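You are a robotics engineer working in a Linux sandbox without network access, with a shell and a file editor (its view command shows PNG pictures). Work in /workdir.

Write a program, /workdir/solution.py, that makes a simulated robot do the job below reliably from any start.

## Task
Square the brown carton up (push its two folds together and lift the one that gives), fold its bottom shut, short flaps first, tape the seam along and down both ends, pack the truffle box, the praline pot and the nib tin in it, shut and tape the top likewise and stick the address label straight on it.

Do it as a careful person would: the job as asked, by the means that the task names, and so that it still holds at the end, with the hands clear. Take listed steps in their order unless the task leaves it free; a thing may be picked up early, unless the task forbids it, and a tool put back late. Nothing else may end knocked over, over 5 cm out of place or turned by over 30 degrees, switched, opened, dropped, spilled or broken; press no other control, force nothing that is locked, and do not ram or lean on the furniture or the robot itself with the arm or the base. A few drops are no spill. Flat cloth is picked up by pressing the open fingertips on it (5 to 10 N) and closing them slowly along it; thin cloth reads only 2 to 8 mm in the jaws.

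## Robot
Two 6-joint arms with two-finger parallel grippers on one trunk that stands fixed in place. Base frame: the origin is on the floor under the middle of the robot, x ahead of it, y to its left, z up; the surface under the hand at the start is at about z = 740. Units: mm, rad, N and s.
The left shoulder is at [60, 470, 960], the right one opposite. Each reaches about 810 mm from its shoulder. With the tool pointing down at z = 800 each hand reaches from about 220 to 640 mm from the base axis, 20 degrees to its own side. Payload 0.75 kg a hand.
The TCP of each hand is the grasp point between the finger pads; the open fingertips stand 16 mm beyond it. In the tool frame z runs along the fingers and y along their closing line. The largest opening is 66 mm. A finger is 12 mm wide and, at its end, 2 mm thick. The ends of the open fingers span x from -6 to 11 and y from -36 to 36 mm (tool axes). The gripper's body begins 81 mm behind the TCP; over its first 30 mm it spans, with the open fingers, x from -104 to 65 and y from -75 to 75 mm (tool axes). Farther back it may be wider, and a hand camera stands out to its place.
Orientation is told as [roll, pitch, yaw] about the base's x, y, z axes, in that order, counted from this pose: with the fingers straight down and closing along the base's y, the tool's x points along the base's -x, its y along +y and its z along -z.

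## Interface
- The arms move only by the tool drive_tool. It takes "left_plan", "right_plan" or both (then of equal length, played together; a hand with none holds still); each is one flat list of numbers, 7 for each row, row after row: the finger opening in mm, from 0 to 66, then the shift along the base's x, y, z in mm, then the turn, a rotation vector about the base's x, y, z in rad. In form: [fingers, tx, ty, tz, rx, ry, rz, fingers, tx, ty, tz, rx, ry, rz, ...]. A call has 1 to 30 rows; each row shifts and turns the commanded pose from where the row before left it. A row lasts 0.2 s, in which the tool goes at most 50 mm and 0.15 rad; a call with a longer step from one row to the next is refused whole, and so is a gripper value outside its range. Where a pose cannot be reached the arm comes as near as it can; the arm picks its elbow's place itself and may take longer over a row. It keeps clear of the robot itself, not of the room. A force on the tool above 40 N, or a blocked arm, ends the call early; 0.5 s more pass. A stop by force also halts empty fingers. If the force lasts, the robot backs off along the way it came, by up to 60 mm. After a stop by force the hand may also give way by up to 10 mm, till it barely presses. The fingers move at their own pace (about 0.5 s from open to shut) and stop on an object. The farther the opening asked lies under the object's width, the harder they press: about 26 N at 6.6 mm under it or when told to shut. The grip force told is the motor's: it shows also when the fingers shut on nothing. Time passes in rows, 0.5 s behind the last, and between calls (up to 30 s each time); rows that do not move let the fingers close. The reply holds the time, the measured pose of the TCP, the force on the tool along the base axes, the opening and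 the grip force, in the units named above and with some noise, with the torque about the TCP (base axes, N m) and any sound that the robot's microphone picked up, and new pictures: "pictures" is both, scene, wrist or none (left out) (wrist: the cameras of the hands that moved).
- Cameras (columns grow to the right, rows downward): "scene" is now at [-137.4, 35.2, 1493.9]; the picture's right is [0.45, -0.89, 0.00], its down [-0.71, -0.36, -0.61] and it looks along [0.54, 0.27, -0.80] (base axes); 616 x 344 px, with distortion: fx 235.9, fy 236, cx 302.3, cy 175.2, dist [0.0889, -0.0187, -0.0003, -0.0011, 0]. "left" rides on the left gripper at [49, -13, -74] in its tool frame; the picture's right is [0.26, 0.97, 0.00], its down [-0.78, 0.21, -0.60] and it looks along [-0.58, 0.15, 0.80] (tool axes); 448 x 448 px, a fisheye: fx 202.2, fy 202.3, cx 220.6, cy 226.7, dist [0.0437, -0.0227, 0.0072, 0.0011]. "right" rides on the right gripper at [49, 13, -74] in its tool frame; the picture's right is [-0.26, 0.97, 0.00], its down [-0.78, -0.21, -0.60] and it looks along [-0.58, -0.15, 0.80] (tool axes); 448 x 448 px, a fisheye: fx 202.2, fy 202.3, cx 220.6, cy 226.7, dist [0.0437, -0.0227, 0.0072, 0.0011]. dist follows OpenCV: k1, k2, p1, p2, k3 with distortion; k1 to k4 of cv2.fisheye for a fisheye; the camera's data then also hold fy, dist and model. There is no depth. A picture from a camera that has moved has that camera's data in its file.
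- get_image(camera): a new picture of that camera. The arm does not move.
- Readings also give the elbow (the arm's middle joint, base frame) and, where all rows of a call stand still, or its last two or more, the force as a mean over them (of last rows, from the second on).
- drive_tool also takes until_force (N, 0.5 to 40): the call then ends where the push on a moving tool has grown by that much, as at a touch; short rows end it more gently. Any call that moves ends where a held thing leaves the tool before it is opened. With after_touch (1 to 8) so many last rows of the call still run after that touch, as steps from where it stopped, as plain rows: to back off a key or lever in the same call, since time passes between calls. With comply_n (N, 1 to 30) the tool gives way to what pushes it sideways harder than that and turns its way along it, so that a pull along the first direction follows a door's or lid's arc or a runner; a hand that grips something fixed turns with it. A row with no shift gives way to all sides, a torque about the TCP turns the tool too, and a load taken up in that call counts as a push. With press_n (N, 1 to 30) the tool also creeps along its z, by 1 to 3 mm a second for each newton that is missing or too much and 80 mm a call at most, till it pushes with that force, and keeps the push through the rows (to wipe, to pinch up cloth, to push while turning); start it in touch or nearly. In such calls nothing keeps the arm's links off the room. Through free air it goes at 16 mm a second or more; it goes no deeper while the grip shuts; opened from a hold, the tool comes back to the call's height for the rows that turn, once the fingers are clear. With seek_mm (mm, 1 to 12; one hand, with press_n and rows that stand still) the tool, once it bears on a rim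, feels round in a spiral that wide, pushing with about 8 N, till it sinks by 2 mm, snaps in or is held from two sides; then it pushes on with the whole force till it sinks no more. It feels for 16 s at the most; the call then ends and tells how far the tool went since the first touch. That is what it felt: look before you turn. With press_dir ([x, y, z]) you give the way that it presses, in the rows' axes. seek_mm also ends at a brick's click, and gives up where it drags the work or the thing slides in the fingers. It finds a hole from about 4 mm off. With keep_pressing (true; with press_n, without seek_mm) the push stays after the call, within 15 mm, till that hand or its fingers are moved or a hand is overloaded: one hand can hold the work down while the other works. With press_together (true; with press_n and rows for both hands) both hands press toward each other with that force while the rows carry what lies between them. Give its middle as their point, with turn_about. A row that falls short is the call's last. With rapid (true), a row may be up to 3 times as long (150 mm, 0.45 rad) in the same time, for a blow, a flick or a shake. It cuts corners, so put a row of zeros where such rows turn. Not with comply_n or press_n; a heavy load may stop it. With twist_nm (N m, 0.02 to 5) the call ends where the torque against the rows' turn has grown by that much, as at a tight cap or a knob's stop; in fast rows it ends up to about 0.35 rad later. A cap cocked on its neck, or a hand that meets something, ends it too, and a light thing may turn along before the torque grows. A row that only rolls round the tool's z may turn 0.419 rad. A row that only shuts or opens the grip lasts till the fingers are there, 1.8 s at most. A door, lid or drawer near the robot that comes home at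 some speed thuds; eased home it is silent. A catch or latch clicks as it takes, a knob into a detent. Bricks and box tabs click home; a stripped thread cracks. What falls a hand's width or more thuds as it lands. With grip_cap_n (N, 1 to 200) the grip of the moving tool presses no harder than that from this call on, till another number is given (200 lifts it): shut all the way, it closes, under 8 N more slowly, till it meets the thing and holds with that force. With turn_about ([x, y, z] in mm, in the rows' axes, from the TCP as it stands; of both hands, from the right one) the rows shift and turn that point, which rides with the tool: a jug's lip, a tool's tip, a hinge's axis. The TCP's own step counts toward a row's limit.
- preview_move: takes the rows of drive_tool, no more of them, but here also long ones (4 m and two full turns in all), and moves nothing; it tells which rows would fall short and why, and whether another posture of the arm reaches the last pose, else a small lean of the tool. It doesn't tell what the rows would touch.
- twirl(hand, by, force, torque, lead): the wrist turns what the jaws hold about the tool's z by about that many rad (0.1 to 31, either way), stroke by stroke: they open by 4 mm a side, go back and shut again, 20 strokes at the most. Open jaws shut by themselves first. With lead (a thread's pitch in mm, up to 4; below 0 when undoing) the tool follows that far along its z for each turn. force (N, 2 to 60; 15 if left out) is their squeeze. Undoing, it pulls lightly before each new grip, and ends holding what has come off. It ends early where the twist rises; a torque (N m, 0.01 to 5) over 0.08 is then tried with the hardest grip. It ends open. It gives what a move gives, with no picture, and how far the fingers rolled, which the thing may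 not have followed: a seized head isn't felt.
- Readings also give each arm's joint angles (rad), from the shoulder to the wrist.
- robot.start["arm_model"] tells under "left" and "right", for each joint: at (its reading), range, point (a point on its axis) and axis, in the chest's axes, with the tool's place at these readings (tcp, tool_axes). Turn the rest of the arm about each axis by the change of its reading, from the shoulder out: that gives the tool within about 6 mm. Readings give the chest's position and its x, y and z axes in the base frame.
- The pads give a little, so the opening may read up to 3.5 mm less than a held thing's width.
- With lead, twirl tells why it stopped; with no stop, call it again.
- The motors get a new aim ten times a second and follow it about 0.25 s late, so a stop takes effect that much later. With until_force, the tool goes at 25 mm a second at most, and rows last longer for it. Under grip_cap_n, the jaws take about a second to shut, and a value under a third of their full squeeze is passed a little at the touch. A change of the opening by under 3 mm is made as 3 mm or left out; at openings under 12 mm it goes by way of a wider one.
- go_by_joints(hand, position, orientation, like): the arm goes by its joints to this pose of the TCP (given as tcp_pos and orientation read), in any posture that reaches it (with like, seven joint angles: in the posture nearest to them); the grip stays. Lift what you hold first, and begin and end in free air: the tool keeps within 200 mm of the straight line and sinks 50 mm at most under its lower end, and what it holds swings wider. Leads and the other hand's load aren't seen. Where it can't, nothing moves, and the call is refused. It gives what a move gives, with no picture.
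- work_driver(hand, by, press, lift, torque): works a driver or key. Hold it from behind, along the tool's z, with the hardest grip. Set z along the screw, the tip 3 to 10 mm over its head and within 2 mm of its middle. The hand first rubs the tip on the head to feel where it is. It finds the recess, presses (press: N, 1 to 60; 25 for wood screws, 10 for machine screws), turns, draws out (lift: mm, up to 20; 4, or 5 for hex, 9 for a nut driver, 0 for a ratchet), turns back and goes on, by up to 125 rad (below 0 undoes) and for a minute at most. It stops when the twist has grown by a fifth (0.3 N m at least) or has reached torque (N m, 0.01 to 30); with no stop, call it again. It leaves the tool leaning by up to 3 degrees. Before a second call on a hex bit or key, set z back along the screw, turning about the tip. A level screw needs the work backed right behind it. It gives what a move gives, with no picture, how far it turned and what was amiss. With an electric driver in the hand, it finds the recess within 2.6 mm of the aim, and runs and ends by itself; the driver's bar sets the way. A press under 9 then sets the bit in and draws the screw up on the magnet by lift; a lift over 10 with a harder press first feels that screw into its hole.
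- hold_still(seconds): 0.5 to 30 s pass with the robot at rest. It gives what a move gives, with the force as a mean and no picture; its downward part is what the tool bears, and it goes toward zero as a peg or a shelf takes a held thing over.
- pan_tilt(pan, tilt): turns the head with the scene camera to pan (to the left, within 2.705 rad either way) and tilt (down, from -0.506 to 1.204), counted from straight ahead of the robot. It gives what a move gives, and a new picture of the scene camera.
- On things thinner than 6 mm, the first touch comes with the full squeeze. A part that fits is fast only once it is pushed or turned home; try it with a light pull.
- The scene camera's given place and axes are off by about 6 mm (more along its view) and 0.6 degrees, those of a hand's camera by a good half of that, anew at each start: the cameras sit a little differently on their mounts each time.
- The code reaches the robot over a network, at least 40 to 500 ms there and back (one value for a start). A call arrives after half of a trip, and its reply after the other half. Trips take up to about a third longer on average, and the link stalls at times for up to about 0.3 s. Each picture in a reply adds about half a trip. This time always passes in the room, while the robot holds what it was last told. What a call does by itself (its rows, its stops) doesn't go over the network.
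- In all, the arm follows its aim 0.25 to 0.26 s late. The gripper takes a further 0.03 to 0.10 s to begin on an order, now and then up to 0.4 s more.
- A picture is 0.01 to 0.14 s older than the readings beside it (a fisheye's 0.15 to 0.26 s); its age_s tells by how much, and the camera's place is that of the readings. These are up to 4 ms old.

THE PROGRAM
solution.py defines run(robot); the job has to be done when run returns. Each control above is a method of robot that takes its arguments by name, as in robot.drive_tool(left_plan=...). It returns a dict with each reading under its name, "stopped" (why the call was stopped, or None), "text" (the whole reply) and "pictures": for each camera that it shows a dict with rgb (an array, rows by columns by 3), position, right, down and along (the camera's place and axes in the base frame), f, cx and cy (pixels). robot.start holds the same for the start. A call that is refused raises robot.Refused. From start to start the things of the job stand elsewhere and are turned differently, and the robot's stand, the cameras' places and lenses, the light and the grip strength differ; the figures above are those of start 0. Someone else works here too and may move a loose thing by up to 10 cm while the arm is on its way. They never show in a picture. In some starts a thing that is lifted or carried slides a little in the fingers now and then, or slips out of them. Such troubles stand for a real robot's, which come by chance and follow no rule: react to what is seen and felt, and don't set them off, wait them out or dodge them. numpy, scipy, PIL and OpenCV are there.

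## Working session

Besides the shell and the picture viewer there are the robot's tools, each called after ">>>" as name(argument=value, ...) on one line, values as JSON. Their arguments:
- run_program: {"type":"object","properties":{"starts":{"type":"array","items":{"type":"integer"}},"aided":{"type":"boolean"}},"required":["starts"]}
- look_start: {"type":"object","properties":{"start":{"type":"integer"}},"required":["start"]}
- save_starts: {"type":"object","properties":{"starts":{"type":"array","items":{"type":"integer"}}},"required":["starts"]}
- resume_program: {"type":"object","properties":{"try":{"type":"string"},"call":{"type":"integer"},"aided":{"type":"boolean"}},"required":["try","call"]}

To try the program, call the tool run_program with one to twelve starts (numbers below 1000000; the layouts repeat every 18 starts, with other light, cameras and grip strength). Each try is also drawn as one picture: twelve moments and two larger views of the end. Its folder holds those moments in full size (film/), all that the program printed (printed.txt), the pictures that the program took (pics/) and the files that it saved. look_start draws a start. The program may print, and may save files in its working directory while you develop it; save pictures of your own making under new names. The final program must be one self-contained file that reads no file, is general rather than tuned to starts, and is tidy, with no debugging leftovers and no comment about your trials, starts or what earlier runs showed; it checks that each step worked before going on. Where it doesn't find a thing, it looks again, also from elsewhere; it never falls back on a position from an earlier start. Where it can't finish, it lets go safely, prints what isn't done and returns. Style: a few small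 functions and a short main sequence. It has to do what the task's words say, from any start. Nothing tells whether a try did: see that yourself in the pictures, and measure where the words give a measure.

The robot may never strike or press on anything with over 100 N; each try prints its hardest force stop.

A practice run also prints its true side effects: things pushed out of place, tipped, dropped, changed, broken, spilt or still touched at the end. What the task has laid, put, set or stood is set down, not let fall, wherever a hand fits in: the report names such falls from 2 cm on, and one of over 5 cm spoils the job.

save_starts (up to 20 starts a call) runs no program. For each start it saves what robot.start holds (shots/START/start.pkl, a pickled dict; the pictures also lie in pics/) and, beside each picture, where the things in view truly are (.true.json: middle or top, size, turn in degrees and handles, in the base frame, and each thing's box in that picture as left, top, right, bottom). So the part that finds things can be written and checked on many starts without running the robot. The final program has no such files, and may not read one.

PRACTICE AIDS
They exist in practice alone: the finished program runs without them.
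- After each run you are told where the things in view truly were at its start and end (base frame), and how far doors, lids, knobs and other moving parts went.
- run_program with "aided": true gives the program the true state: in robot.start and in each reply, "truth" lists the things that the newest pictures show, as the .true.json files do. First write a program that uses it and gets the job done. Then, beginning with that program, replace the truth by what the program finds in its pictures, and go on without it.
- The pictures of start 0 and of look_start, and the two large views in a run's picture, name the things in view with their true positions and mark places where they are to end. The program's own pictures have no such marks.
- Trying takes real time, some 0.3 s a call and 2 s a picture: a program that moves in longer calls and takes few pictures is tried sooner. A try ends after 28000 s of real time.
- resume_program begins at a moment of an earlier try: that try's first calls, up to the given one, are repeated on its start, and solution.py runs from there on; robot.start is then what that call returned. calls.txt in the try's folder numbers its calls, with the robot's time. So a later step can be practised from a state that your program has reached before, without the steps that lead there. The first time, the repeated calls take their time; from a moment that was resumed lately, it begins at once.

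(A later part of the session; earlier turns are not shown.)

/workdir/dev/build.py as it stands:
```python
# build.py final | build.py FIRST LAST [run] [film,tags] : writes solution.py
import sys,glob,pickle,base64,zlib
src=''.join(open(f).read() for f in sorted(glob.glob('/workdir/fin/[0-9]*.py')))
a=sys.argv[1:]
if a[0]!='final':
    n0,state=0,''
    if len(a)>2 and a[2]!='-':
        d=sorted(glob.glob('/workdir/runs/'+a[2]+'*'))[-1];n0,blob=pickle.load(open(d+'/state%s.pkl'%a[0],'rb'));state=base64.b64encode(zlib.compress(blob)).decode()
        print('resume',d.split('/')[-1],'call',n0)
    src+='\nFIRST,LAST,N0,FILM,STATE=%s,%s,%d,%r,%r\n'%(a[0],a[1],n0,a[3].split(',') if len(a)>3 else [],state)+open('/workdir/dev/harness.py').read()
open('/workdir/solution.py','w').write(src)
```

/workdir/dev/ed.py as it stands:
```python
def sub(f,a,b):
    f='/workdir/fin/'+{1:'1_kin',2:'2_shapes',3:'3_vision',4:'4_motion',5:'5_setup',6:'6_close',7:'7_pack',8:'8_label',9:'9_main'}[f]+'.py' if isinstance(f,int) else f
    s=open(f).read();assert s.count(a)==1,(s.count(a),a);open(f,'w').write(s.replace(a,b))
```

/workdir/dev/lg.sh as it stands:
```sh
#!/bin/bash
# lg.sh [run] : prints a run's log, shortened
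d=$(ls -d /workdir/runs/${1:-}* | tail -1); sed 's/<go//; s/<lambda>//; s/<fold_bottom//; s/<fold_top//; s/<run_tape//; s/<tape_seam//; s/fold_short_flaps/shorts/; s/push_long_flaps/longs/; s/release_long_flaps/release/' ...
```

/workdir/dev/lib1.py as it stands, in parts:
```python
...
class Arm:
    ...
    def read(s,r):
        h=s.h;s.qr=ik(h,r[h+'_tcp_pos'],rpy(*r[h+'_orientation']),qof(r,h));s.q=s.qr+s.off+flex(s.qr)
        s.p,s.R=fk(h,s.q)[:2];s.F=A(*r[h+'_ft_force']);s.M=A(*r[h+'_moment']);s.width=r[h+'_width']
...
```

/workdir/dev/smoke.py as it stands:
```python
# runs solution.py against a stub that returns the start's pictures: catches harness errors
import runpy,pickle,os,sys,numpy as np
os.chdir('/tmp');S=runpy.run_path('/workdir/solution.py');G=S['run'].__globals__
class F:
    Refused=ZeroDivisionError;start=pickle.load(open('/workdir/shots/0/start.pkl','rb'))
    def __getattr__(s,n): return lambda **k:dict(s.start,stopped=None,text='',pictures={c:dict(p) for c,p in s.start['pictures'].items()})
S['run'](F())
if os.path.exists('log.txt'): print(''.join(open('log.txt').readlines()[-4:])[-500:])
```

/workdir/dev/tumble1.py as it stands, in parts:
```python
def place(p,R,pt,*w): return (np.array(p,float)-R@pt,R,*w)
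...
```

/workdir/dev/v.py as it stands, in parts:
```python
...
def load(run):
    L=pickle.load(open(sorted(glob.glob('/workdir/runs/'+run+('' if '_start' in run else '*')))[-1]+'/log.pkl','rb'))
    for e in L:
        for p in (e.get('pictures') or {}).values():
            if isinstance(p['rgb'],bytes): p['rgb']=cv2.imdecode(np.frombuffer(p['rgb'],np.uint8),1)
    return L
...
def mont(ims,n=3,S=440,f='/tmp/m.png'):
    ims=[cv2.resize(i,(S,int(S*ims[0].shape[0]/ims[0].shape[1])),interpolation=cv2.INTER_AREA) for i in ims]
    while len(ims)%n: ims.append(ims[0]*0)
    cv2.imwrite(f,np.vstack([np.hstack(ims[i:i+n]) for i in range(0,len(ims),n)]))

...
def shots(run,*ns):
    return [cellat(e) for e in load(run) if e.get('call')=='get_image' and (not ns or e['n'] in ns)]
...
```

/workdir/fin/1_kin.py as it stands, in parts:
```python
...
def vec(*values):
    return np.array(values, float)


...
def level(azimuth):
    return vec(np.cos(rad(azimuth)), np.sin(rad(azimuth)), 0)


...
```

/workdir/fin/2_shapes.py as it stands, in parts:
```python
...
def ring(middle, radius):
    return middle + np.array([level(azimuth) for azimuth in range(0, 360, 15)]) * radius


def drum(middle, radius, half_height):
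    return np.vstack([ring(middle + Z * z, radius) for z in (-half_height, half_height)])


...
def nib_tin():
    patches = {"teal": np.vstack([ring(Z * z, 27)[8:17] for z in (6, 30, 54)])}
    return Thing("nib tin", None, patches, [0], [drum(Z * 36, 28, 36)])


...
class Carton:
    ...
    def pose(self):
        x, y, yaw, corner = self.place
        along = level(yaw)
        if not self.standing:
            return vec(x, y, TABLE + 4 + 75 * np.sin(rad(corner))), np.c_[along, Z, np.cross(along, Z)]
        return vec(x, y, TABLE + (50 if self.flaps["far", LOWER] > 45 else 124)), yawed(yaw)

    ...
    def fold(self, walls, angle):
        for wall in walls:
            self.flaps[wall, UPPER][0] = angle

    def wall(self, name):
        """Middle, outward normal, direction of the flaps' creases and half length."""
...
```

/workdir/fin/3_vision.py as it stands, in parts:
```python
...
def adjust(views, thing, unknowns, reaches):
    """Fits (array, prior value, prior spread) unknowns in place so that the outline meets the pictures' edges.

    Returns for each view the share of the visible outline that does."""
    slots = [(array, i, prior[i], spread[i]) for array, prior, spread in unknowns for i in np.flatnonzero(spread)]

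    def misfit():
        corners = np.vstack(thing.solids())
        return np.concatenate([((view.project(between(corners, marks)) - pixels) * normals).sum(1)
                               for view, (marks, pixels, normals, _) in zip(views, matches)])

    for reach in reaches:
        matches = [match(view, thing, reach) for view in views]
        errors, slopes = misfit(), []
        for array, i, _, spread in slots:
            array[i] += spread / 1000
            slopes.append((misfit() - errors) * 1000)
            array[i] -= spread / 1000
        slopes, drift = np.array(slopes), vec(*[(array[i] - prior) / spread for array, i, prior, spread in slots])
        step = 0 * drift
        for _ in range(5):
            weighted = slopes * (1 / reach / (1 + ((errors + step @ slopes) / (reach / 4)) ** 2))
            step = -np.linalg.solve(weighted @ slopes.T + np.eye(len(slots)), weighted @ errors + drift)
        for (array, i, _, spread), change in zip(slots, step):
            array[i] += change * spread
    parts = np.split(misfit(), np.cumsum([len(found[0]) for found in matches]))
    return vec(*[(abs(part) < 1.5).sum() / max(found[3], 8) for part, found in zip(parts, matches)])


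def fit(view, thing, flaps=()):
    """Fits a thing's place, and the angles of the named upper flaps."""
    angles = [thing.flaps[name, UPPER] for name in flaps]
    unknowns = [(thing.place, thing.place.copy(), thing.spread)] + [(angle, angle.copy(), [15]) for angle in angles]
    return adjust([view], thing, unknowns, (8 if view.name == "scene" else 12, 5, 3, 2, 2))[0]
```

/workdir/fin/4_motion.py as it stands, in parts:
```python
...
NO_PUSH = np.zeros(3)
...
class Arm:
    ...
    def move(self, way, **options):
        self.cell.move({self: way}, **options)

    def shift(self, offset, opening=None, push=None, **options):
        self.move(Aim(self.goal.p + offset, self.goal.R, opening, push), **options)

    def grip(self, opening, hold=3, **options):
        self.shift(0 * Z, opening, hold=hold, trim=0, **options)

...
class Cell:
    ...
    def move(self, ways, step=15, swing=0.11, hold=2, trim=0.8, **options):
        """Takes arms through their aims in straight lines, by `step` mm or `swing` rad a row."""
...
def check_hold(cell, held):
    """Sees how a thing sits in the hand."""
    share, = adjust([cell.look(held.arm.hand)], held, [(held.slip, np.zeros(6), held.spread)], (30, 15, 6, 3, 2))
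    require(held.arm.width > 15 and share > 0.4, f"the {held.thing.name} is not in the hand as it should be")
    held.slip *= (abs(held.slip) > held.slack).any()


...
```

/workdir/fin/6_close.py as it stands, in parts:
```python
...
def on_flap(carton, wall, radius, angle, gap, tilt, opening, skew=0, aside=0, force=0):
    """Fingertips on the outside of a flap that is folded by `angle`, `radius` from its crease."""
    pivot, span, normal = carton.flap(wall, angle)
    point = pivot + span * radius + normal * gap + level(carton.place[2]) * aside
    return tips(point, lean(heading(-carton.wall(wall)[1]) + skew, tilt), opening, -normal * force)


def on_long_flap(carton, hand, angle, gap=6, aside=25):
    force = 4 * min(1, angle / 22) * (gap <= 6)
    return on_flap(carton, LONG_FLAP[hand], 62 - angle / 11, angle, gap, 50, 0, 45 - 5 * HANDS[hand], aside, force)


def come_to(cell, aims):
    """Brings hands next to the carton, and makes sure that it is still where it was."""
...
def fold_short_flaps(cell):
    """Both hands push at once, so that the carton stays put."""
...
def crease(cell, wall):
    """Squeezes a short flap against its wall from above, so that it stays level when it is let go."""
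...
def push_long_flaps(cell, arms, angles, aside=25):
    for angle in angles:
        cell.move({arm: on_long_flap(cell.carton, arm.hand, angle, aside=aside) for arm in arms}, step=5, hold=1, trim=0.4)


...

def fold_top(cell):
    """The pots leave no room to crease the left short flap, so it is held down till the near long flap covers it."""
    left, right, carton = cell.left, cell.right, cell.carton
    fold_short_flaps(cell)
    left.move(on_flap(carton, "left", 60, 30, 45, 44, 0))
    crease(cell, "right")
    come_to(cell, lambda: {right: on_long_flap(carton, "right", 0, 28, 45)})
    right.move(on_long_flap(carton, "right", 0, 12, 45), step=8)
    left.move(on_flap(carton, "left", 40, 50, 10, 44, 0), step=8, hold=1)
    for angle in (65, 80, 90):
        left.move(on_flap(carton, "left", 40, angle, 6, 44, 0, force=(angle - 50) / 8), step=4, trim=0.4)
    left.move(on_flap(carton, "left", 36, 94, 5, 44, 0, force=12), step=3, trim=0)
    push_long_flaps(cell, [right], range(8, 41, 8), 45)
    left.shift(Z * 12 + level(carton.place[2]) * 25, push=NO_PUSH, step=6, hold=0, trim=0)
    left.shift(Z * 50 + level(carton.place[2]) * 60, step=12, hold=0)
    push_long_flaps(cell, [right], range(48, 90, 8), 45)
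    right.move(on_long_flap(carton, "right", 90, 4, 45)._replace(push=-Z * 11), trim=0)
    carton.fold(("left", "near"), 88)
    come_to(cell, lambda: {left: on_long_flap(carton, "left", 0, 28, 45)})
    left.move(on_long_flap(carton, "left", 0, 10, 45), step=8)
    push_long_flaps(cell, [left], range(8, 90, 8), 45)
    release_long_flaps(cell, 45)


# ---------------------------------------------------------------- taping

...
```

View /tmp/m.png

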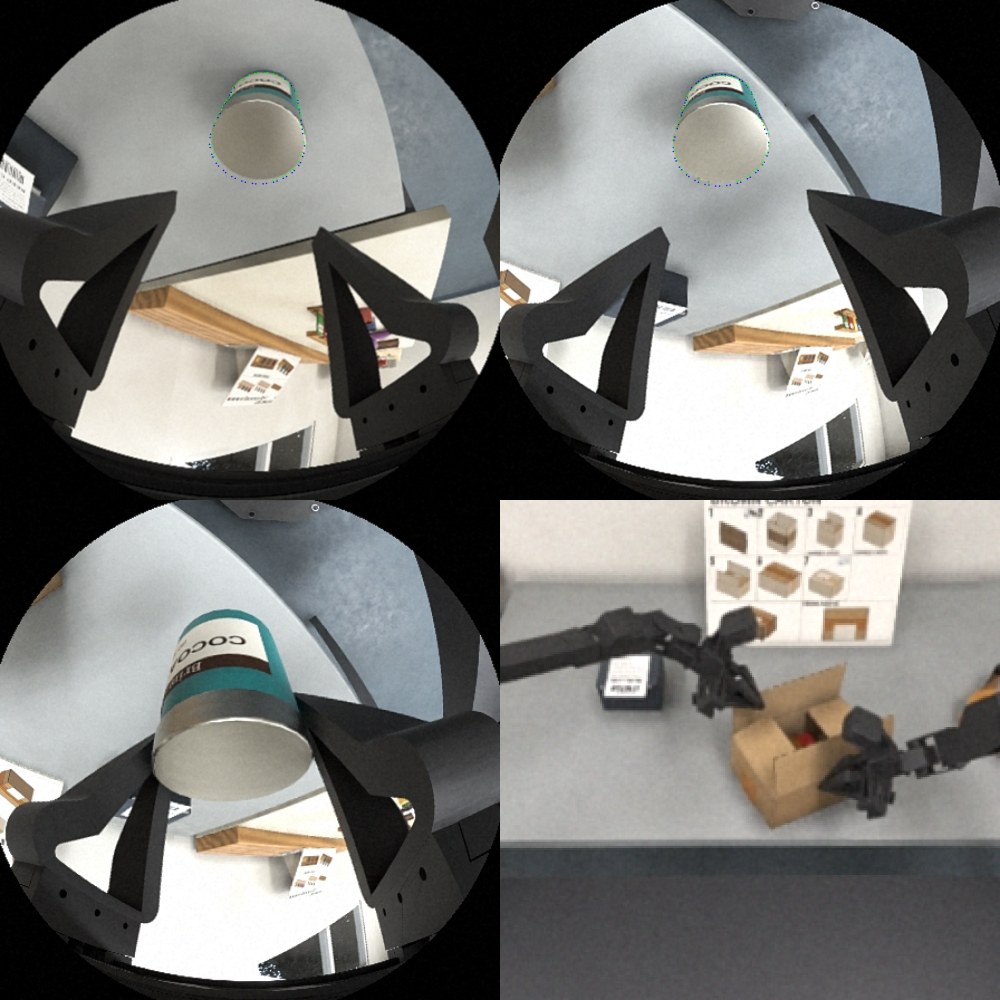

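```bash
cd /workdir && cat > /tmp/a.py <<'E'
exec(open('/workdir/dev/v.py').read())
L=load('071');S=shots('071',356,358,374,376);TT=[vec(380,346)]*2+[vec(325,100.4)]*2
def t(lbl,col,parts):
    th=nib_tin();th.parts=parts;th.colour=col;o=[]
    for (c,v),p in zip(S,TT):
        r=[]
        for d in((0,0),(6,-5),(-4,5)):
            th.place[:2]=p+d;q=fit(v,th);r.append([*(th.place[:2]-p),q*100])
        o.append('%s sd%.1f'%(np.mean(r,0).round().astype(int),np.std(np.array(r)[:,:2],0).max()))
    print(lbl,*o)
for rb,rl in((26,27),(26.5,27),(26.5,28),(27,27.5)): t('None %s'%[rb,rl],None,[np.vstack([ring(Z*z,r) for z,r in((0,rb),(61,rl),(72,rl))])])
for rb in(26,27): t('teal %s'%rb,'teal',[drum(Z*30,rb,30)])
E
python3 /tmp/a.py
```

```text
None [26, 27] [ 2  1 85] sd0.4 [ 6 -3 89] sd0.0 [ 1 -1 79] sd0.2 [ 2 -2 79] sd0.1
None [26.5, 27] [ 3  1 86] sd0.2 [ 7 -3 85] sd0.0 [ 2 -1 78] sd0.1 [ 3 -2 76] sd0.0
None [26.5, 28] [ 2  0 83] sd0.1 [ 6 -4 79] sd0.1 [ 0 -2 82] sd0.3 [ 3 -2 81] sd0.0
None [27, 27.5] [ 3  1 78] sd0.4 [ 7 -3 77] sd0.3 [ 2 -1 81] sd0.1 [ 3 -2 74] sd0.1
teal 26 [ 1  2 24] sd0.1 [ 7  1 17] sd3.8 [-1  0 29] sd0.1 [ 1 -2 26] sd0.0
teal 27 [ 2  2 22] sd0.1 [ 8  4 11] sd2.9 [ 0  0 27] sd0.0 [ 2 -2 20] sd0.0
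```

```bash
cd /workdir && python3 - <<'E'
exec(open('/workdir/dev/ed.py').read())
sub(2,'[0], [drum(Z * 36, 28, 36)])','[0], [np.vstack([ring(0 * Z, 26), drum(Z * 66.5, 27, 5.5)])])')
sub(3,"(abs(part) < 1.5).sum()","(abs(part) < 0.75 * reach).sum()")
sub(4,"(30, 15, 6, 3, 2))","(30, 15, 6, 3, 3))")
sub(6,"+ level(carton.place[2]) * aside\n","+ carton.wall(wall)[2] * aside\n")
s=open('fin/6_close.py').read()
a=s.index('def fold_top');b=s.index('    right.move(on_long_flap(carton, "right", 90, 4')
s=s[:a]+'''def fold_top(cell):
    """The pots leave no room to crease the left short flap, so it is held down till the near long flap covers it."""
    left, right, carton = cell.left, cell.right, cell.carton

    def on_left_flap(radius, angle, gap, force=0):
        return on_flap(carton, "left", radius, angle, gap, 44, 0, aside=-36, force=force)

    fold_short_flaps(cell)
    left.move(on_left_flap(60, 30, 45))
    crease(cell, "right")
    come_to(cell, lambda: {right: on_long_flap(carton, "right", 0, 28, 45)})
    right.move(on_long_flap(carton, "right", 0, 12, 45), step=8)
    left.move(on_left_flap(40, 50, 10), step=8, hold=1)
    for angle in (65, 80, 90):
        left.move(on_left_flap(40, angle, 6, (angle - 50) / 8), step=4, trim=0.4)
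    left.move(on_left_flap(36, 94, 5, 12), step=3, trim=0)
    push_long_flaps(cell, [right], range(8, 90, 8), 45)
'''+s[b:]
s=s.replace('''    carton.fold(("left", "near"), 88)
''','''    left.shift(Z * 12 + level(carton.place[2]) * 25, push=NO_PUSH, step=6, hold=0, trim=0)
    left.shift(Z * 50 + level(carton.place[2]) * 60, step=12, hold=0)
    carton.fold(("left", "near"), 88)
''')
open('fin/6_close.py','w').write(s)
E
SKIP=10 F=10 L=10 M=8 python3 dev/dry2.py 0 | cut -c1-200; python3 dev/build.py 10 12 071_start0 stick_label,take_label,fold_top && python3 dev/smoke.py | tail -2
```

```text
0 
resume 071_start0 call 394
== end call 397 cpu 1
```

>>> resume_program(try="071_start0", call=394, aided=true)

```text
start 0: the program ran to its end; ended at 925 s after 47 calls; force stops 0; side effects: order box front top is still touched; picture: runs/072_start0/film.png
truly, at the start (base frame, mm): truffle box middle [578.0, 88.0, 757.0], turned 3.0 degrees; brown carton inside top [438.0, -55.0, 818.0], turned -90.0 degrees; praline pot middle [405.0, 134.0, 773.0], turned 6.0 degrees; nib tin middle [380.0, 346.0, 776.0], turned 5.0 degrees; address label middle [615.0, 200.0, 815.0], turned -90.0 degrees; brown carton left bottom flap middle [398.0, -20.0, 748.0], turned to 0.0 degrees (shut 90.0, open 0.0); brown carton front bottom flap middle [394.0, -55.0, 742.0], turned to 0.0 degrees (shut 90.0, open 0.0); brown carton back bottom flap middle [394.0, -205.0, 751.0], turned to 0.0 degrees (shut 90.0, open 0.0); brown carton left wall middle [480.0, -20.0, 748.0], turned to 2.0 degrees (shut 90.0, open 0.0); brown carton back wall middle [480.0, -205.0, 751.0], turned to 178.0 degrees (shut 90.0, open 0.0); brown carton left top flap middle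 [562.0, -20.0, 748.0], turned to 0.0 degrees (shut 90.0, open 0.0); brown carton front top flap middle [566.0, -55.0, 742.0], turned to 0.0 degrees (shut 90.0, open 0.0)
truly, at the end (base frame, mm): brown carton middle [480.0, -62.0, 790.0], turned -48.0 degrees; truffle box middle [439.0, -133.0, 763.0], turned 43.0 degrees; address label middle [615.0, 200.0, 815.0], turned -90.0 degrees; brown carton back top flap middle [370.0, -168.0, 876.0], turned to 2.1 degrees (shut 90.0, open 0.0); brown carton front top flap middle [479.0, -63.0, 876.0], turned to 1.7 degrees (shut 90.0, open 0.0); brown carton back wall middle [369.0, -169.0, 790.0], turned to 92.1 degrees (shut 90.0, open 0.0); brown carton left top flap middle [372.0, -56.0, 854.0], turned to 59.3 degrees (shut 90.0, open 0.0); brown carton back bottom flap middle [397.0, -143.0, 742.0], turned to 90.0 degrees (shut 90.0, open 0.0); brown carton left wall middle [349.0, -32.0, 790.0], turned to 87.9 degrees (shut 90.0, open 0.0); brown carton right top flap middle [473.0, -171.0, 837.0], turned to 86.5 degrees (shut 90.0, open 0.0); brown carton right bottom flap middle [473.0, -171.0, 745.0], turned to 89.7 degrees (shut 90.0, open 0.0); label feeder middle [641.0, 200.0, 777.0], turned -90.0 degrees; red tape gun middle [505.0, -525.0, 769.0], turned 10.0 degrees
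truly, parts that move: brown carton left bottom flap turns from 90 (shut) to 0 (open) degrees: 0 at the start, 0 to 89.9 on the way, 89.7 at the end; brown carton front bottom flap turns from 90 (shut) to 0 (open) degrees: 0 at the start, 0 to 90 on the way, 90 at the end; brown carton back bottom flap turns from 90 (shut) to 0 (open) degrees: 0 at the start, 0 to 90.2 on the way, 90 at the end; brown carton left wall turns from 90 (shut) to 0 (open) degrees: 2 at the start, 2 to 88 on the way, 87.9 at the end; brown carton back wall turns from 90 (shut) to 0 (open) degrees: 178 at the start, 92 to 178 on the way, 92.1 at the end; brown carton left top flap turns from 90 (shut) to 0 (open) degrees: 0 at the start, -1.4 to 99.8 on the way, 59.3 at the end; brown carton front top flap turns from 90 (shut) to 0 (open) degrees: 0 at the start, 0 to 1.8 on the way, 1.7 at the end; brown carton right top flap turns from 90 (shut) to 0 (open) degrees: -0 at the start, -0 to 145.4 on the way, 86.5 at the end
abort
```

```bash
cd /workdir && dev/lg.sh | sed 's/bbf=90 //; s/fbf=90 //; s/lbf=90 //; s/rbf=90 //; s/lw=8. //' | awk '/^[0-9]+ (shorts|crease|roll|travel|set_down|pick_up)/{next} /^[0-9]+ longs/{sub(/ [LR]\[.*\|/,"")} {print}' | sed 's/ w[0-9.]* / /g; s/slip .* roller//' | cut -c1-110 | head -120
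```

```text
== step 10 folding the top call 394 cpu 0
  397 fit s carton [387,-167,123,87] q 94 err [ 0.1 -2.8 -0.1 -0.9] z790
408 fold_top L[344,-31,912] e[2,6,-8] F[3,-8,-4] | ltf=51 rtf=52 [387,-164,124,88,790]
  410 fit s carton [386,-166,124,89] q 96 err [-0.4 -2.7  0.   0.8] z790
  419 fit s carton [383,-161,124,89] q 97 err [-0.9 -2.2  0.5  1.5] z790
420 fold_top R[280,-185,909] e[-1,0,-1] F[-4,-2,1] | ltf=51 rtf=86 [384,-158,123,88,790]
421 fold_top L[355,-57,874] e[-2,1,-5] F[-4,7,2] | ltf=51 rtf=86 [384,-158,123,88,790]
422 fold_top L[361,-65,865] e[-2,1,-3] F[-6,6,3] | ltf=61 rtf=86 [384,-159,123,88,790]
423 fold_top L[363,-68,856] e[-2,1,-2] F[-5,9,5] | ltf=82 rtf=86 [384,-159,123,88,790]
424 fold_top L[367,-70,850] e[0,1,-2] F[-2,5,7] | ltf=94 rtf=86 [384,-159,123,88,790]
425 fold_top L[366,-65,847] e[2,3,-1] F[3,-8,11] | ltf=100 rtf=86 [384,-159,123,88,790]
426 longs btf=4 ltf=100 rtf=86 [384,-159,123,88,790]
427 longs btf=11 ltf=100 rtf=86 [384,-159,123,88,790]
428 longs btf=11 ltf=100 rtf=86 [393,-151,126,88,790]
429 longs btf=8 ltf=100 rtf=86 [401,-143,128,88,790]
430 longs btf=8 ltf=100 rtf=86 [408,-136,130,88,790]
431 longs btf=7 ltf=100 rtf=86 [413,-130,131,88,790]
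432 longs btf=6 ltf=100 rtf=86 [417,-124,133,88,790]
433 longs btf=7 ltf=100 rtf=86 [420,-121,134,88,790]
434 longs btf=6 ltf=100 rtf=86 [422,-118,133,88,790]
435 longs btf=6 ltf=100 rtf=86 [423,-116,132,88,790]
436 longs btf=4 ltf=100 rtf=86 [424,-115,132,88,790]
437 fold_top R[333,-152,845] e[-3,-3,-8] F[-2,0,3] | ltf=100 rtf=86 [424,-115,132,88,790]
438 fold_top L[353,-50,863] e[3,-3,3] F[4,-9,-3] | ltf=60 rtf=86 [424,-115,132,88,790]
439 fold_top L[319,-1,915] e[2,-4,5] F[4,-6,-3] | ltf=59 rtf=86 [424,-115,132,88,790]
  441 fit s carton [389,-152,128,81] q 28 err [-35.4 -36.5  -3.6  -7.2] z790
  441 fit s carton [452,-93,161,88] q 28 err [27.3 21.9 28.4 -0.3] z790
       ~~~~~~~~~~^^^^^^^^^^^^^
  File "solution.py", line 667, in track
    require(fit(view, thing, flaps) > 0.5, f"the {thing.name} is not as it should be")
    ~~~~~~~^^^^^^^^^^^^^^^^^^^^^^^^^^^^^^^^^^^^^^^^^^^^^^^^^^^^^^^^^^^^^^^^^^^^^^^^^^^
  File "solution.py", line 24, in require
    raise Trouble(complaint)
<run_path>.Trouble: the carton is not as it should be

ABORT 
    require(fit(view, thing, flaps) > 0.5, f"the {thing.name} is not as it should be")
    ~~~~~~~^^^^^^^^^^^^^^^^^^^^^^^^^^^^^^^^^^^^^^^^^^^^^^^^^^^^^^^^^^^^^^^^^^^^^^^^^^^
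  File "solution.py", line 24, in require
    raise Trouble(complaint)
<run_path>.Trouble: the carton is not as it should be

== end call 441 cpu 2
```

```bash
cd /workdir && dev/lg.sh | grep "^42[5-9]\|^43[0-2]" | cut -c1-62; grep -h "press\|l8 \|l16 \|l24 \|l32 \|l40 \|l48 \|l56 \|l64 \|hold" runs/055_start0/log.txt | head -12 | cut -c1-170; cat > /tmp/a.py <<'E'
exec(open('/workdir/dev/v.py').read())
L={e.get('n'):e for e in load('072')}
P=lambda n,c:L[n]['pictures'][c]['rgb'][:,:,::-1]
mont([P(425,'left'),P(427,'right'),cv2.resize(P(427,'scene')[70:250,240:420],(448,448),interpolation=cv2.INTER_CUBIC),cv2.resize(P(430,'scene')[70:250,240:420],(448,448),interpolation=cv2.INTER_CUBIC)],2,500)
E
python3 /tmp/a.py
```

```text
425 fold_top L[366,-65,847] e[2,3,-1] F[3,-8,11] w0.0 | bbf=90
426 longs R[293,-177,909] e[1,0,-1] F[-6,-4,2] w0.0 | btf=4 lt
427 longs R[300,-173,908] e[0,0,0] F[-8,-5,2] w0.0 | btf=11 lt
428 longs R[308,-168,906] e[2,0,0] F[-7,-5,3] w0.0 | btf=11 lt
429 longs R[312,-166,900] e[0,-2,-1] F[-7,-5,2] w0.0 | btf=8 l
430 longs R[318,-161,895] e[1,-1,-1] F[-6,-6,3] w0.0 | btf=8 l
431 longs R[323,-158,889] e[0,-1,-2] F[-7,-5,3] w0.0 | btf=7 l
432 longs R[327,-156,882] e[0,-2,-3] F[-6,-6,2] w0.0 | bbf=90 
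33 hold t753  L [333 -79 863] e[ 0.2  2.7 -3.9] 0.5d F[-3  7  5] w0.0 | bbf=90 fbf=90 lbf=90 ltf=57 lw=90 rbf=90 rtf=88
34 hold t755  L [336 -84 855] e[ 0.6  1.3 -2.3] 0.3d F[-4  8  7] w0.0 | bbf=90 fbf=90 lbf=90 ltf=78 lw=90 rbf=90 rtf=88
35 hold t756  L [337 -87 851] e[ 0.8 -0.2  0.7] 0.5d F[-2  4  7] w0.0 | bbf=90 fbf=90 lbf=90 ltf=87 lw=90 rbf=90 rtf=88
36 press t758  L [337 -84 846] e[ 2.7 -0.4 -1. ] 1.4d F[ 3 -6 10] w0.0 | bbf=90 fbf=90 lbf=90 ltf=100 lw=90 rbf=90 rtf=88
37 l8 t759  R [ 296 -177  909] e[-0.1 -1.4 -0.4] 0.4d F[-6 -4  1] w0.0 | bbf=90 btf=6 fbf=90 lbf=90 ltf=100 lw=90 rbf=90 rtf=88
38 l16 t760  R [ 303 -172  908] e[ 0.1 -1.5 -0. ] 0.4d F[-7 -7  2] w0.0 | bbf=90 btf=14 fbf=90 lbf=90 ltf=100 lw=90 rbf=90 rtf=88
39 l24 t761  R [ 310 -166  905] e[ 0.6 -0.9 -0.1] 0.6d F[-8 -6  4] w0.0 | bbf=90 btf=22 fbf=90 lbf=90 ltf=100 lw=90 rbf=90 rtf=88
40 l32 t762  R [ 317 -161  901] e[ 1.  -0.2 -0.3] 0.3d F[-7 -6  4] w0.0 | bbf=90 btf=30 fbf=90 lbf=90 ltf=100 lw=90 rtf=88
41 l40 t764  R [ 323 -157  896] e[ 1.5 -0.2 -0.4] 0.4d F[-6 -5  5] w0.0 | bbf=90 btf=40 fbf=90 lbf=90 ltf=100 lw=90 rtf=88
44 l48 t769  R [ 328 -153  892] e[2.4 0.8 1.1] 0.5d F[-6 -4  8] w0.0 | bbf=90 btf=46 fbf=90 lbf=90 ltf=86 lw=90 rtf=88
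45 l56 t770  R [ 332 -151  887] e[2.  0.3 1.8] 0.5d F[-4 -3  9] w0.0 | bbf=90 btf=54 fbf=90 lbf=90 ltf=87 lw=90 rtf=88
46 l64 t771  R [ 335 -148  880] e[1.6 0.3 1.6] 0.5d F[-2 -2  9] w0.0 | bbf=90 btf=63 fbf=90 lbf=90 ltf=88 lw=90 rbf=90 rtf=88
```

View /tmp/m.png

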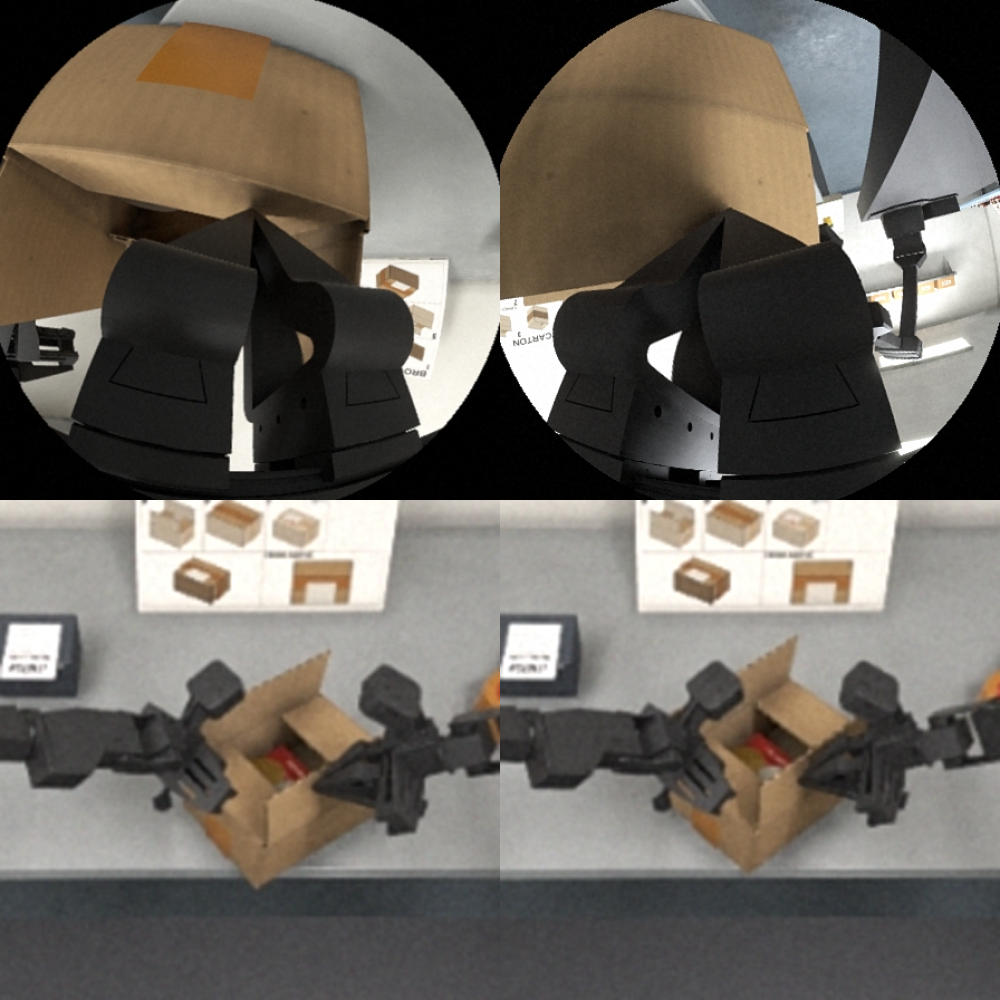

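```bash
cd /workdir && python3 - <<'E'
exec(open('/workdir/dev/ed.py').read())
sub(4,'''    def grip(self,''','''    def bear_down(self, force):
        self.move(self.pose._replace(push=-Z * force), trim=0)

    def grip(self,''')
sub(6,"62 - angle / 11","66 - angle / 8")
s=open('fin/6_close.py').read()
a=s.index('def fold_top');b=s.index('# ---------------------------------------------------------------- taping')
t=s[a:b].replace(", 45)\n",", 60)\n").replace(", 45)})",", 60)})").replace("12, 45)","12, 60)").replace("10, 45)","10, 60)").replace("on_left_flap(60, 30, 60)","on_left_flap(60, 30, 45)")
t=t.replace("left.move(on_left_flap(36, 94, 5, 12), step=3, trim=0)\n","left.move(on_left_flap(36, 98, 5, 12), step=3, trim=0)\n    left.bear_down(20)\n")
t=t.replace('''    right.move(on_long_flap(carton, "right", 90, 4, 45)._replace(push=-Z * 11), trim=0)
''','''    right.move(on_long_flap(carton, "right", 90, 4, 60)._replace(push=-Z * 10), trim=0)
    right.bear_down(17)
''')
print(t);open('fin/6_close.py','w').write(s[:a]+t+s[b:])
E
SKIP=10 F=10 L=10 M=8 python3 dev/dry2.py 0 | cut -c1-200; python3 dev/build.py 10 12 071_start0 stick_label,take_label,fold_top && python3 dev/smoke.py | tail -2
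cat > dev/lq.sh <<'E'
#!/bin/bash
/workdir/dev/lg.sh $1 | sed 's/bbf=90 //; s/fbf=90 //; s/lbf=90 //; s/rbf=90 //; s/lw=8. //' | awk '/^[0-9]+ (shorts|crease|roll|travel|set_down|pick_up|lift_clear|carry)/{next} /\^\^\^|~~~|^ABORT|^$/{next} /^[0-9]+ longs/{sub(/ [LR]\[.*\|/,"")} {print}' | sed 's/ w[0-9.]* / /g; s/slip .* roller//' | cut -c1-110
E
chmod +x dev/lq.sh
```

```text
def fold_top(cell):
    """The pots leave no room to crease the left short flap, so it is held down till the near long flap covers it."""
    left, right, carton = cell.left, cell.right, cell.carton

    def on_left_flap(radius, angle, gap, force=0):
        return on_flap(carton, "left", radius, angle, gap, 44, 0, aside=-36, force=force)

    fold_short_flaps(cell)
    left.move(on_left_flap(60, 30, 45))
    crease(cell, "right")
    come_to(cell, lambda: {right: on_long_flap(carton, "right", 0, 28, 60)})
    right.move(on_long_flap(carton, "right", 0, 12, 60), step=8)
    left.move(on_left_flap(40, 50, 10), step=8, hold=1)
    for angle in (65, 80, 90):
        left.move(on_left_flap(40, angle, 6, (angle - 50) / 8), step=4, trim=0.4)
    left.move(on_left_flap(36, 98, 5, 12), step=3, trim=0)
    left.bear_down(20)
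    push_long_flaps(cell, [right], range(8, 90, 8), 60)
    right.move(on_long_flap(carton, "right", 90, 4, 60)._replace(push=-Z * 10), trim=0)
    right.bear_down(17)
    left.shift(Z * 12 + level(carton.place[2]) * 25, push=NO_PUSH, step=6, hold=0, trim=0)
    left.shift(Z * 50 + level(carton.place[2]) * 60, step=12, hold=0)
    carton.fold(("left", "near"), 88)
    come_to(cell, lambda: {left: on_long_flap(carton, "left", 0, 28, 60)})
    left.move(on_long_flap(carton, "left", 0, 10, 60), step=8)
    push_long_flaps(cell, [left], range(8, 90, 8), 60)
    release_long_flaps(cell, 60)



0 
resume 071_start0 call 394
== end call 397 cpu 1
```

>>> resume_program(try="071_start0", call=394, aided=true)

```text
start 0: the program ran to its end; ended at 1216 s after 184 calls; force stops 0; side effects: none; picture: runs/073_start0/film.png
truly, at the start (base frame, mm): truffle box middle [578.0, 88.0, 757.0], turned 3.0 degrees; brown carton inside top [438.0, -55.0, 818.0], turned -90.0 degrees; praline pot middle [405.0, 134.0, 773.0], turned 6.0 degrees; nib tin middle [380.0, 346.0, 776.0], turned 5.0 degrees; address label middle [615.0, 200.0, 815.0], turned -90.0 degrees; brown carton left bottom flap middle [398.0, -20.0, 748.0], turned to 0.0 degrees (shut 90.0, open 0.0); brown carton front bottom flap middle [394.0, -55.0, 742.0], turned to 0.0 degrees (shut 90.0, open 0.0); brown carton back bottom flap middle [394.0, -205.0, 751.0], turned to 0.0 degrees (shut 90.0, open 0.0); brown carton left wall middle [480.0, -20.0, 748.0], turned to 2.0 degrees (shut 90.0, open 0.0); brown carton back wall middle [480.0, -205.0, 751.0], turned to 178.0 degrees (shut 90.0, open 0.0); brown carton left top flap middle [562.0, -20.0, 748.0], turned to 0.0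 degrees (shut 90.0, open 0.0); brown carton front top flap middle [566.0, -55.0, 742.0], turned to 0.0 degrees (shut 90.0, open 0.0)
truly, at the end (base frame, mm): brown carton middle [446.0, -115.0, 790.0], turned -57.0 degrees; address label middle [411.0, -143.0, 840.0], turned -147.0 degrees; brown carton right top flap middle [421.0, -221.0, 834.0], turned to 89.9 degrees (shut 90.0, open 0.0); brown carton back top flap middle [351.0, -181.0, 838.0], turned to 90.2 degrees (shut 90.0, open 0.0); brown carton right wall middle [443.0, -253.0, 790.0], turned to 87.9 degrees (shut 90.0, open 0.0); brown carton back wall middle [319.0, -202.0, 790.0], turned to 92.1 degrees (shut 90.0, open 0.0); red tape gun middle [509.0, -468.0, 769.0], turned 9.0 degrees; brown carton front top flap middle [413.0, -135.0, 838.0], turned to 90.2 degrees (shut 90.0, open 0.0); brown carton left top flap middle [343.0, -96.0, 834.0], turned to 89.9 degrees (shut 90.0, open 0.0); brown carton front bottom flap middle [413.0, -135.0, 742.0], turned to 90.0 degrees (shut 90.0, open 0.0)
truly, parts that move: brown carton left bottom flap turns from 90 (shut) to 0 (open) degrees: 0 at the start, 0 to 89.9 on the way, 89.7 at the end; brown carton front bottom flap turns from 90 (shut) to 0 (open) degrees: 0 at the start, 0 to 90 on the way, 90 at the end; brown carton back bottom flap turns from 90 (shut) to 0 (open) degrees: 0 at the start, 0 to 90.2 on the way, 90 at the end; brown carton left wall turns from 90 (shut) to 0 (open) degrees: 2 at the start, 2 to 88 on the way, 87.9 at the end; brown carton back wall turns from 90 (shut) to 0 (open) degrees: 178 at the start, 92 to 178 on the way, 92.1 at the end; brown carton left top flap turns from 90 (shut) to 0 (open) degrees: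 0 at the start, -1.4 to 99.9 on the way, 89.9 at the end; brown carton front top flap turns from 90 (shut) to 0 (open) degrees: 0 at the start, 0 to 90.3 on the way, 90.2 at the end; brown carton right top flap turns from 90 (shut) to 0 (open) degrees: -0 at the start, -0 to 146.2 on the way, 89.9 at the end
```

```bash
cd /workdir && W=220 dev/lq.sh | tail -n +10 | head -130
```

```text
424 fold_top L[366,-70,850] e[0,1,-2] F[-2,6,6] | ltf=94 rtf=87 [383,-159,123,88,790]
425 fold_top L[367,-68,847] e[3,1,1] F[4,-6,17] | ltf=100 rtf=87 [383,-159,123,88,790]
426 bear_down L[371,-63,847] e[4,4,1] F[0,-1,24] | ltf=100 rtf=87 [383,-159,123,88,790]
427 longs btf=4 ltf=100 rtf=87 [383,-159,123,88,790]
428 longs btf=12 ltf=100 rtf=87 [383,-159,123,88,790]
429 longs btf=19 ltf=100 rtf=87 [383,-159,123,88,790]
430 longs btf=28 ltf=100 rtf=88 [383,-159,123,88,790]
431 longs btf=36 ltf=100 rtf=88 [383,-159,123,88,790]
432 longs btf=46 ltf=100 rtf=88 [383,-159,123,88,790]
433 longs btf=55 ltf=100 rtf=89 [383,-159,123,88,790]
434 longs btf=63 ltf=100 rtf=89 [383,-159,123,88,790]
435 longs btf=74 ltf=100 rtf=89 [383,-159,123,88,790]
436 longs btf=83 ltf=100 rtf=90 [383,-159,123,88,790]
437 longs btf=90 ltf=100 rtf=90 [383,-159,123,88,790]
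438 fold_top R[329,-136,857] e[1,0,4] F[-5,-2,23] | btf=90 ltf=100 rtf=90 [383,-159,123,88,790]
439 bear_down R[331,-140,857] e[3,-4,0] F[2,3,16] | btf=90 ltf=100 rtf=90 [383,-159,123,88,790]
440 fold_top L[357,-49,860] e[3,-2,2] F[5,-9,-4] | btf=90 ltf=90 rtf=90 [383,-159,123,88,790]
441 fold_top L[324,-1,914] e[4,-4,5] F[5,-7,-3] | btf=90 ltf=90 rtf=90 [383,-159,123,88,790]
  443 fit s carton [383,-161,123,88] q 97 err [-0.3 -1.8  0.1  0.5] z790
444 fold_top L[423,-50,911] e[-1,0,-3] F[11,-9,-3] | btf=90 ltf=90 rtf=90 [383,-159,123,88,790]
445 longs btf=90 ftf=5 ltf=90 rtf=90 [383,-159,123,88,790]
446 longs btf=90 ftf=11 ltf=90 rtf=90 [383,-159,123,88,790]
447 longs btf=90 ftf=19 ltf=90 rtf=90 [383,-159,123,88,790]
448 longs btf=90 ftf=26 ltf=90 rtf=90 [383,-159,123,88,790]
449 longs btf=90 ftf=34 ltf=90 rtf=90 [383,-159,123,88,790]
450 longs btf=90 ftf=48 ltf=90 rtf=90 [383,-159,123,88,790]
451 longs btf=90 ftf=59 ltf=90 rtf=90 [383,-159,123,88,790]
452 longs btf=90 ftf=66 ltf=90 rtf=90 [383,-159,123,88,790]
453 longs btf=90 ftf=75 ltf=90 rtf=90 [383,-159,123,88,790]
454 longs btf=90 ftf=83 ltf=90 rtf=90 [383,-159,123,88,790]
455 longs btf=90 ftf=87 ltf=90 rtf=90 [383,-159,123,88,790]
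457 release L[398,-67,899] e[5,2,-6] F[1,-1,-5] R[306,-152,905] e[0,-1,1] F[6,2,-3] | btf=53 ftf=51 ltf=89 rtf
  460 fit s carton [384,-161,123,88] q 98 err [ 0.5 -2.5  0.1 -0.3] z790 flaps [51,52] btf=53 ftf=51 ltf=89 rt
== step 11 taping the top call 460 cpu 2
  462 fit r tape gun [504,-528,11] q 61 err [-0.5 -3.   0.5] z769
466 take_gun R[470,-551,829] e[3,2,4] F[4,-2,-10] 
      held [62]  [-467,-16,-35] vs truth [1,3,-4]
  469 fit s carton [383,-161,123,88] q 97 err [-0.1 -1.8  0.  -0.1] z790
470 hold_down L[376,-144,890] e[4,0,2] F[0,-3,3] 
471 hold_down L[372,-142,855] e[0,2,1] F[-1,0,16] 
  472 fit s carton [383,-161,123,87] q 103 err [ 0.  -2.   0.3 -0.4] z790
      held [98]  [-147,-1,-23] vs truth [-3,4,-1]
      held [98]  [-129,0,-38] vs truth [-3,3,0]
      held [98]  [-127,-1,-40] vs truth [-3,2,-1]
   >> heard: rip
      held [98]  [-127,1,-18] vs truth [-3,2,0]
   >> heard: rip
      held [100]  [-108,2,17] vs truth [-4,1,0]
      held [94]  [-106,4,14] vs truth [-3,2,1]
      held [94]  [-102,-3,12] vs truth [-3,2,1]
   >> heard: rip
      held [100]  [-75,-1,12] vs truth [-4,1,1]
   >> heard: rip, rip
      held [100]  [-38,-6,12] vs truth [-5,1,2]
494 run_tape L[356,-118,893] e[0,1,-6] F[5,-10,-4] 
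495 hold_down L[402,-64,883] e[0,3,-6] F[-8,7,0] 
496 hold_down L[405,-62,856] e[3,5,1] F[-4,5,18] 
   >> heard: rip, rip
      held [96]  [19,-1,12] vs truth [-4,1,2]
   >> heard: rip
      held [100]  [70,0,12] vs truth [-6,1,1]
   >> heard: rip
      held [100]  [95,-1,12] vs truth [-6,2,1]
      held [100]  [103,10,24] vs truth [-5,2,2]
      held [100]  [115,-3,22] vs truth [-4,0,3]
      held [100]  [129,-3,-1] vs truth [-5,0,3]
   >> heard: rip
      held [100]  [122,1,-14] vs truth [-6,0,3]
   >> heard: rip, rip
      held [98]  [121,2,-38] vs truth [-8,-1,3]
      held [100]  [122,2,-39] vs truth [-6,-1,3]
   >> heard: rip
      held [100]  [121,0,-22] vs truth [-7,1,2]
   >> heard: snap
      held [94]  [124,0,-24] vs truth [-6,1,1]
      held [100]  [127,0,-22] vs truth [-6,0,1]
      held [100]  [147,6,34] vs truth [-3,1,2]
526 run_tape L[402,-67,893] e[0,0,-6] F[2,-2,-4] 
      held [65]  [-423,-52,-6] vs truth [1,2,-3]
  536 fit s carton [383,-160,123,88] q 98 err [ 0.5 -2.3 -0.2  0.2] z790 flaps [82,81] btf=90 ftf=90 ltf=90 rt
    tape scene [74,72,68,72,69,71,72,73,71,71,71,71,74,77,69]
    tape left [109,82,61,60,58,59,56,57,61,61,60,57,52]
    tape right [71,72,58,48,47,50,47,46,5,-1,1,4,51]
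== step 12 sticking the label on call 544 cpu 4
  546 fit l address label [615,195,0] q 74 err [-0.1 -5.4 -0.5] z815
547 take_label<stick_label L[534,195,816] e[0,-1,-1] F[-3,2,4] | btf=90 ftf=90 ltf=90 rtf=90 [383,-158,123,88,
548 take_label<stick_label L[559,196,816] e[-1,1,-1] F[-5,4,4] | btf=90 ftf=90 ltf=90 rtf=90 [383,-158,123,88,
549 take_label<stick_label L[560,195,818] e[0,0,1] F[-12,6,10] | btf=90 ftf=90 ltf=90 rtf=90 [383,-158,123,88,
550 take_label<stick_label L[472,196,869] e[2,0,2] F[5,-5,-5] | btf=90 ftf=90 ltf=90 rtf=90 [383,-158,123,88,7
551 take_label<stick_label L[470,196,932] e[0,0,5] F[0,2,-3] | btf=90 ftf=90 ltf=90 rtf=90 [383,-158,123,88,79
  552 fit s carton [384,-161,123,87] q 93 err [ 1.1 -3.  -0.2 -0.7] z790
  555 fit s carton [384,-161,123,87] q 78 err [ 0.8 -3.  -0.2 -0.8] z790
556 stick_label L[384,-108,919] e[-1,0,-1] F[-4,6,2] | btf=90 ftf=90 ltf=90 rtf=90 [383,-158,123,88,790]
557 stick_label L[386,-107,903] e[0,0,1] F[-2,3,4] | btf=90 ftf=90 ltf=90 rtf=90 [383,-158,123,88,790]
558 stick_label L[385,-106,888] e[1,0,0] F[0,-1,3] | btf=90 ftf=90 ltf=90 rtf=90 [383,-158,123,88,790]
559 stick_label L[382,-101,873] e[1,0,1] F[0,-1,2] | btf=90 ftf=90 ltf=90 rtf=90 [383,-158,123,88,790]
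560 stick_label L[380,-97,858] e[1,2,-2] F[-2,6,3] | btf=90 ftf=90 ltf=90 rtf=90 [382,-157,123,88,790]
561 stick_label L[381,-98,856] e[1,1,3] F[-4,8,4] | btf=90 ftf=90 ltf=90 rtf=90 [382,-158,123,88,790]
562 stick_label R[437,-189,862] e[0,-1,-2] F[1,1,2] | btf=90 ftf=90 ltf=90 rtf=90 [382,-158,123,88,790]
563 stick_label R[437,-190,858] e[0,-2,4] F[-3,-2,22] | btf=90 ftf=90 ltf=90 rtf=90 [382,-158,123,88,790]
564 stick_label R[436,-188,864] e[-1,0,-2] F[1,0,-4] | btf=90 ftf=90 ltf=90 rtf=90 [382,-158,123,88,790]
565 stick_label R[421,-163,863] e[0,0,-1] F[8,4,-3] | btf=90 ftf=90 ltf=90 rtf=90 [382,-158,123,88,790]
566 stick_label R[421,-166,859] e[0,-2,5] F[-4,-3,21] | btf=90 ftf=90 ltf=90 rtf=90 [382,-158,123,88,790]
567 stick_label R[420,-164,866] e[-1,0,-1] F[1,1,-4] | btf=90 ftf=90 ltf=90 rtf=90 [382,-158,123,88,790]
568 stick_label L[380,-98,852] e[1,1,-1] F[-2,6,3] | btf=90 ftf=90 ltf=90 rtf=90 [382,-158,123,88,790]
569 stick_label L[354,-63,866] e[-1,-2,-4] F[5,-8,-4] | btf=90 ftf=90 ltf=90 rtf=90 [382,-158,123,88,790]
570 stick_label L[352,-63,927] e[-3,-2,-3] F[0,-1,-5] | btf=90 ftf=90 ltf=90 rtf=90 [382,-158,123,88,790]
572 stick_label R[405,-138,867] e[0,0,2] F[3,2,-2] | btf=90 ftf=90 ltf=90 [382,-159,122,88,790]
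573 stick_label R[405,-141,859] e[0,-2,5] F[-5,-4,24] | btf=90 ftf=90 ltf=90 [382,-159,122,88,790]
574 stick_label R[405,-138,865] e[0,0,-1] F[4,2,-4] | btf=90 ftf=90 ltf=90 [382,-159,122,88,790]
575 stick_label R[390,-113,866] e[2,0,2] F[-3,-2,1] | btf=90 ftf=90 ltf=90 [382,-159,122,88,790]
576 stick_label R[390,-114,859] e[2,-1,5] F[3,2,23] | btf=90 ftf=90 ltf=90 [382,-159,122,88,790]
577 stick_label R[387,-115,862] e[-2,-2,-4] F[1,2,-4] | btf=90 ftf=90 ltf=90 [382,-159,122,88,790]
== end call 578 cpu 5
```

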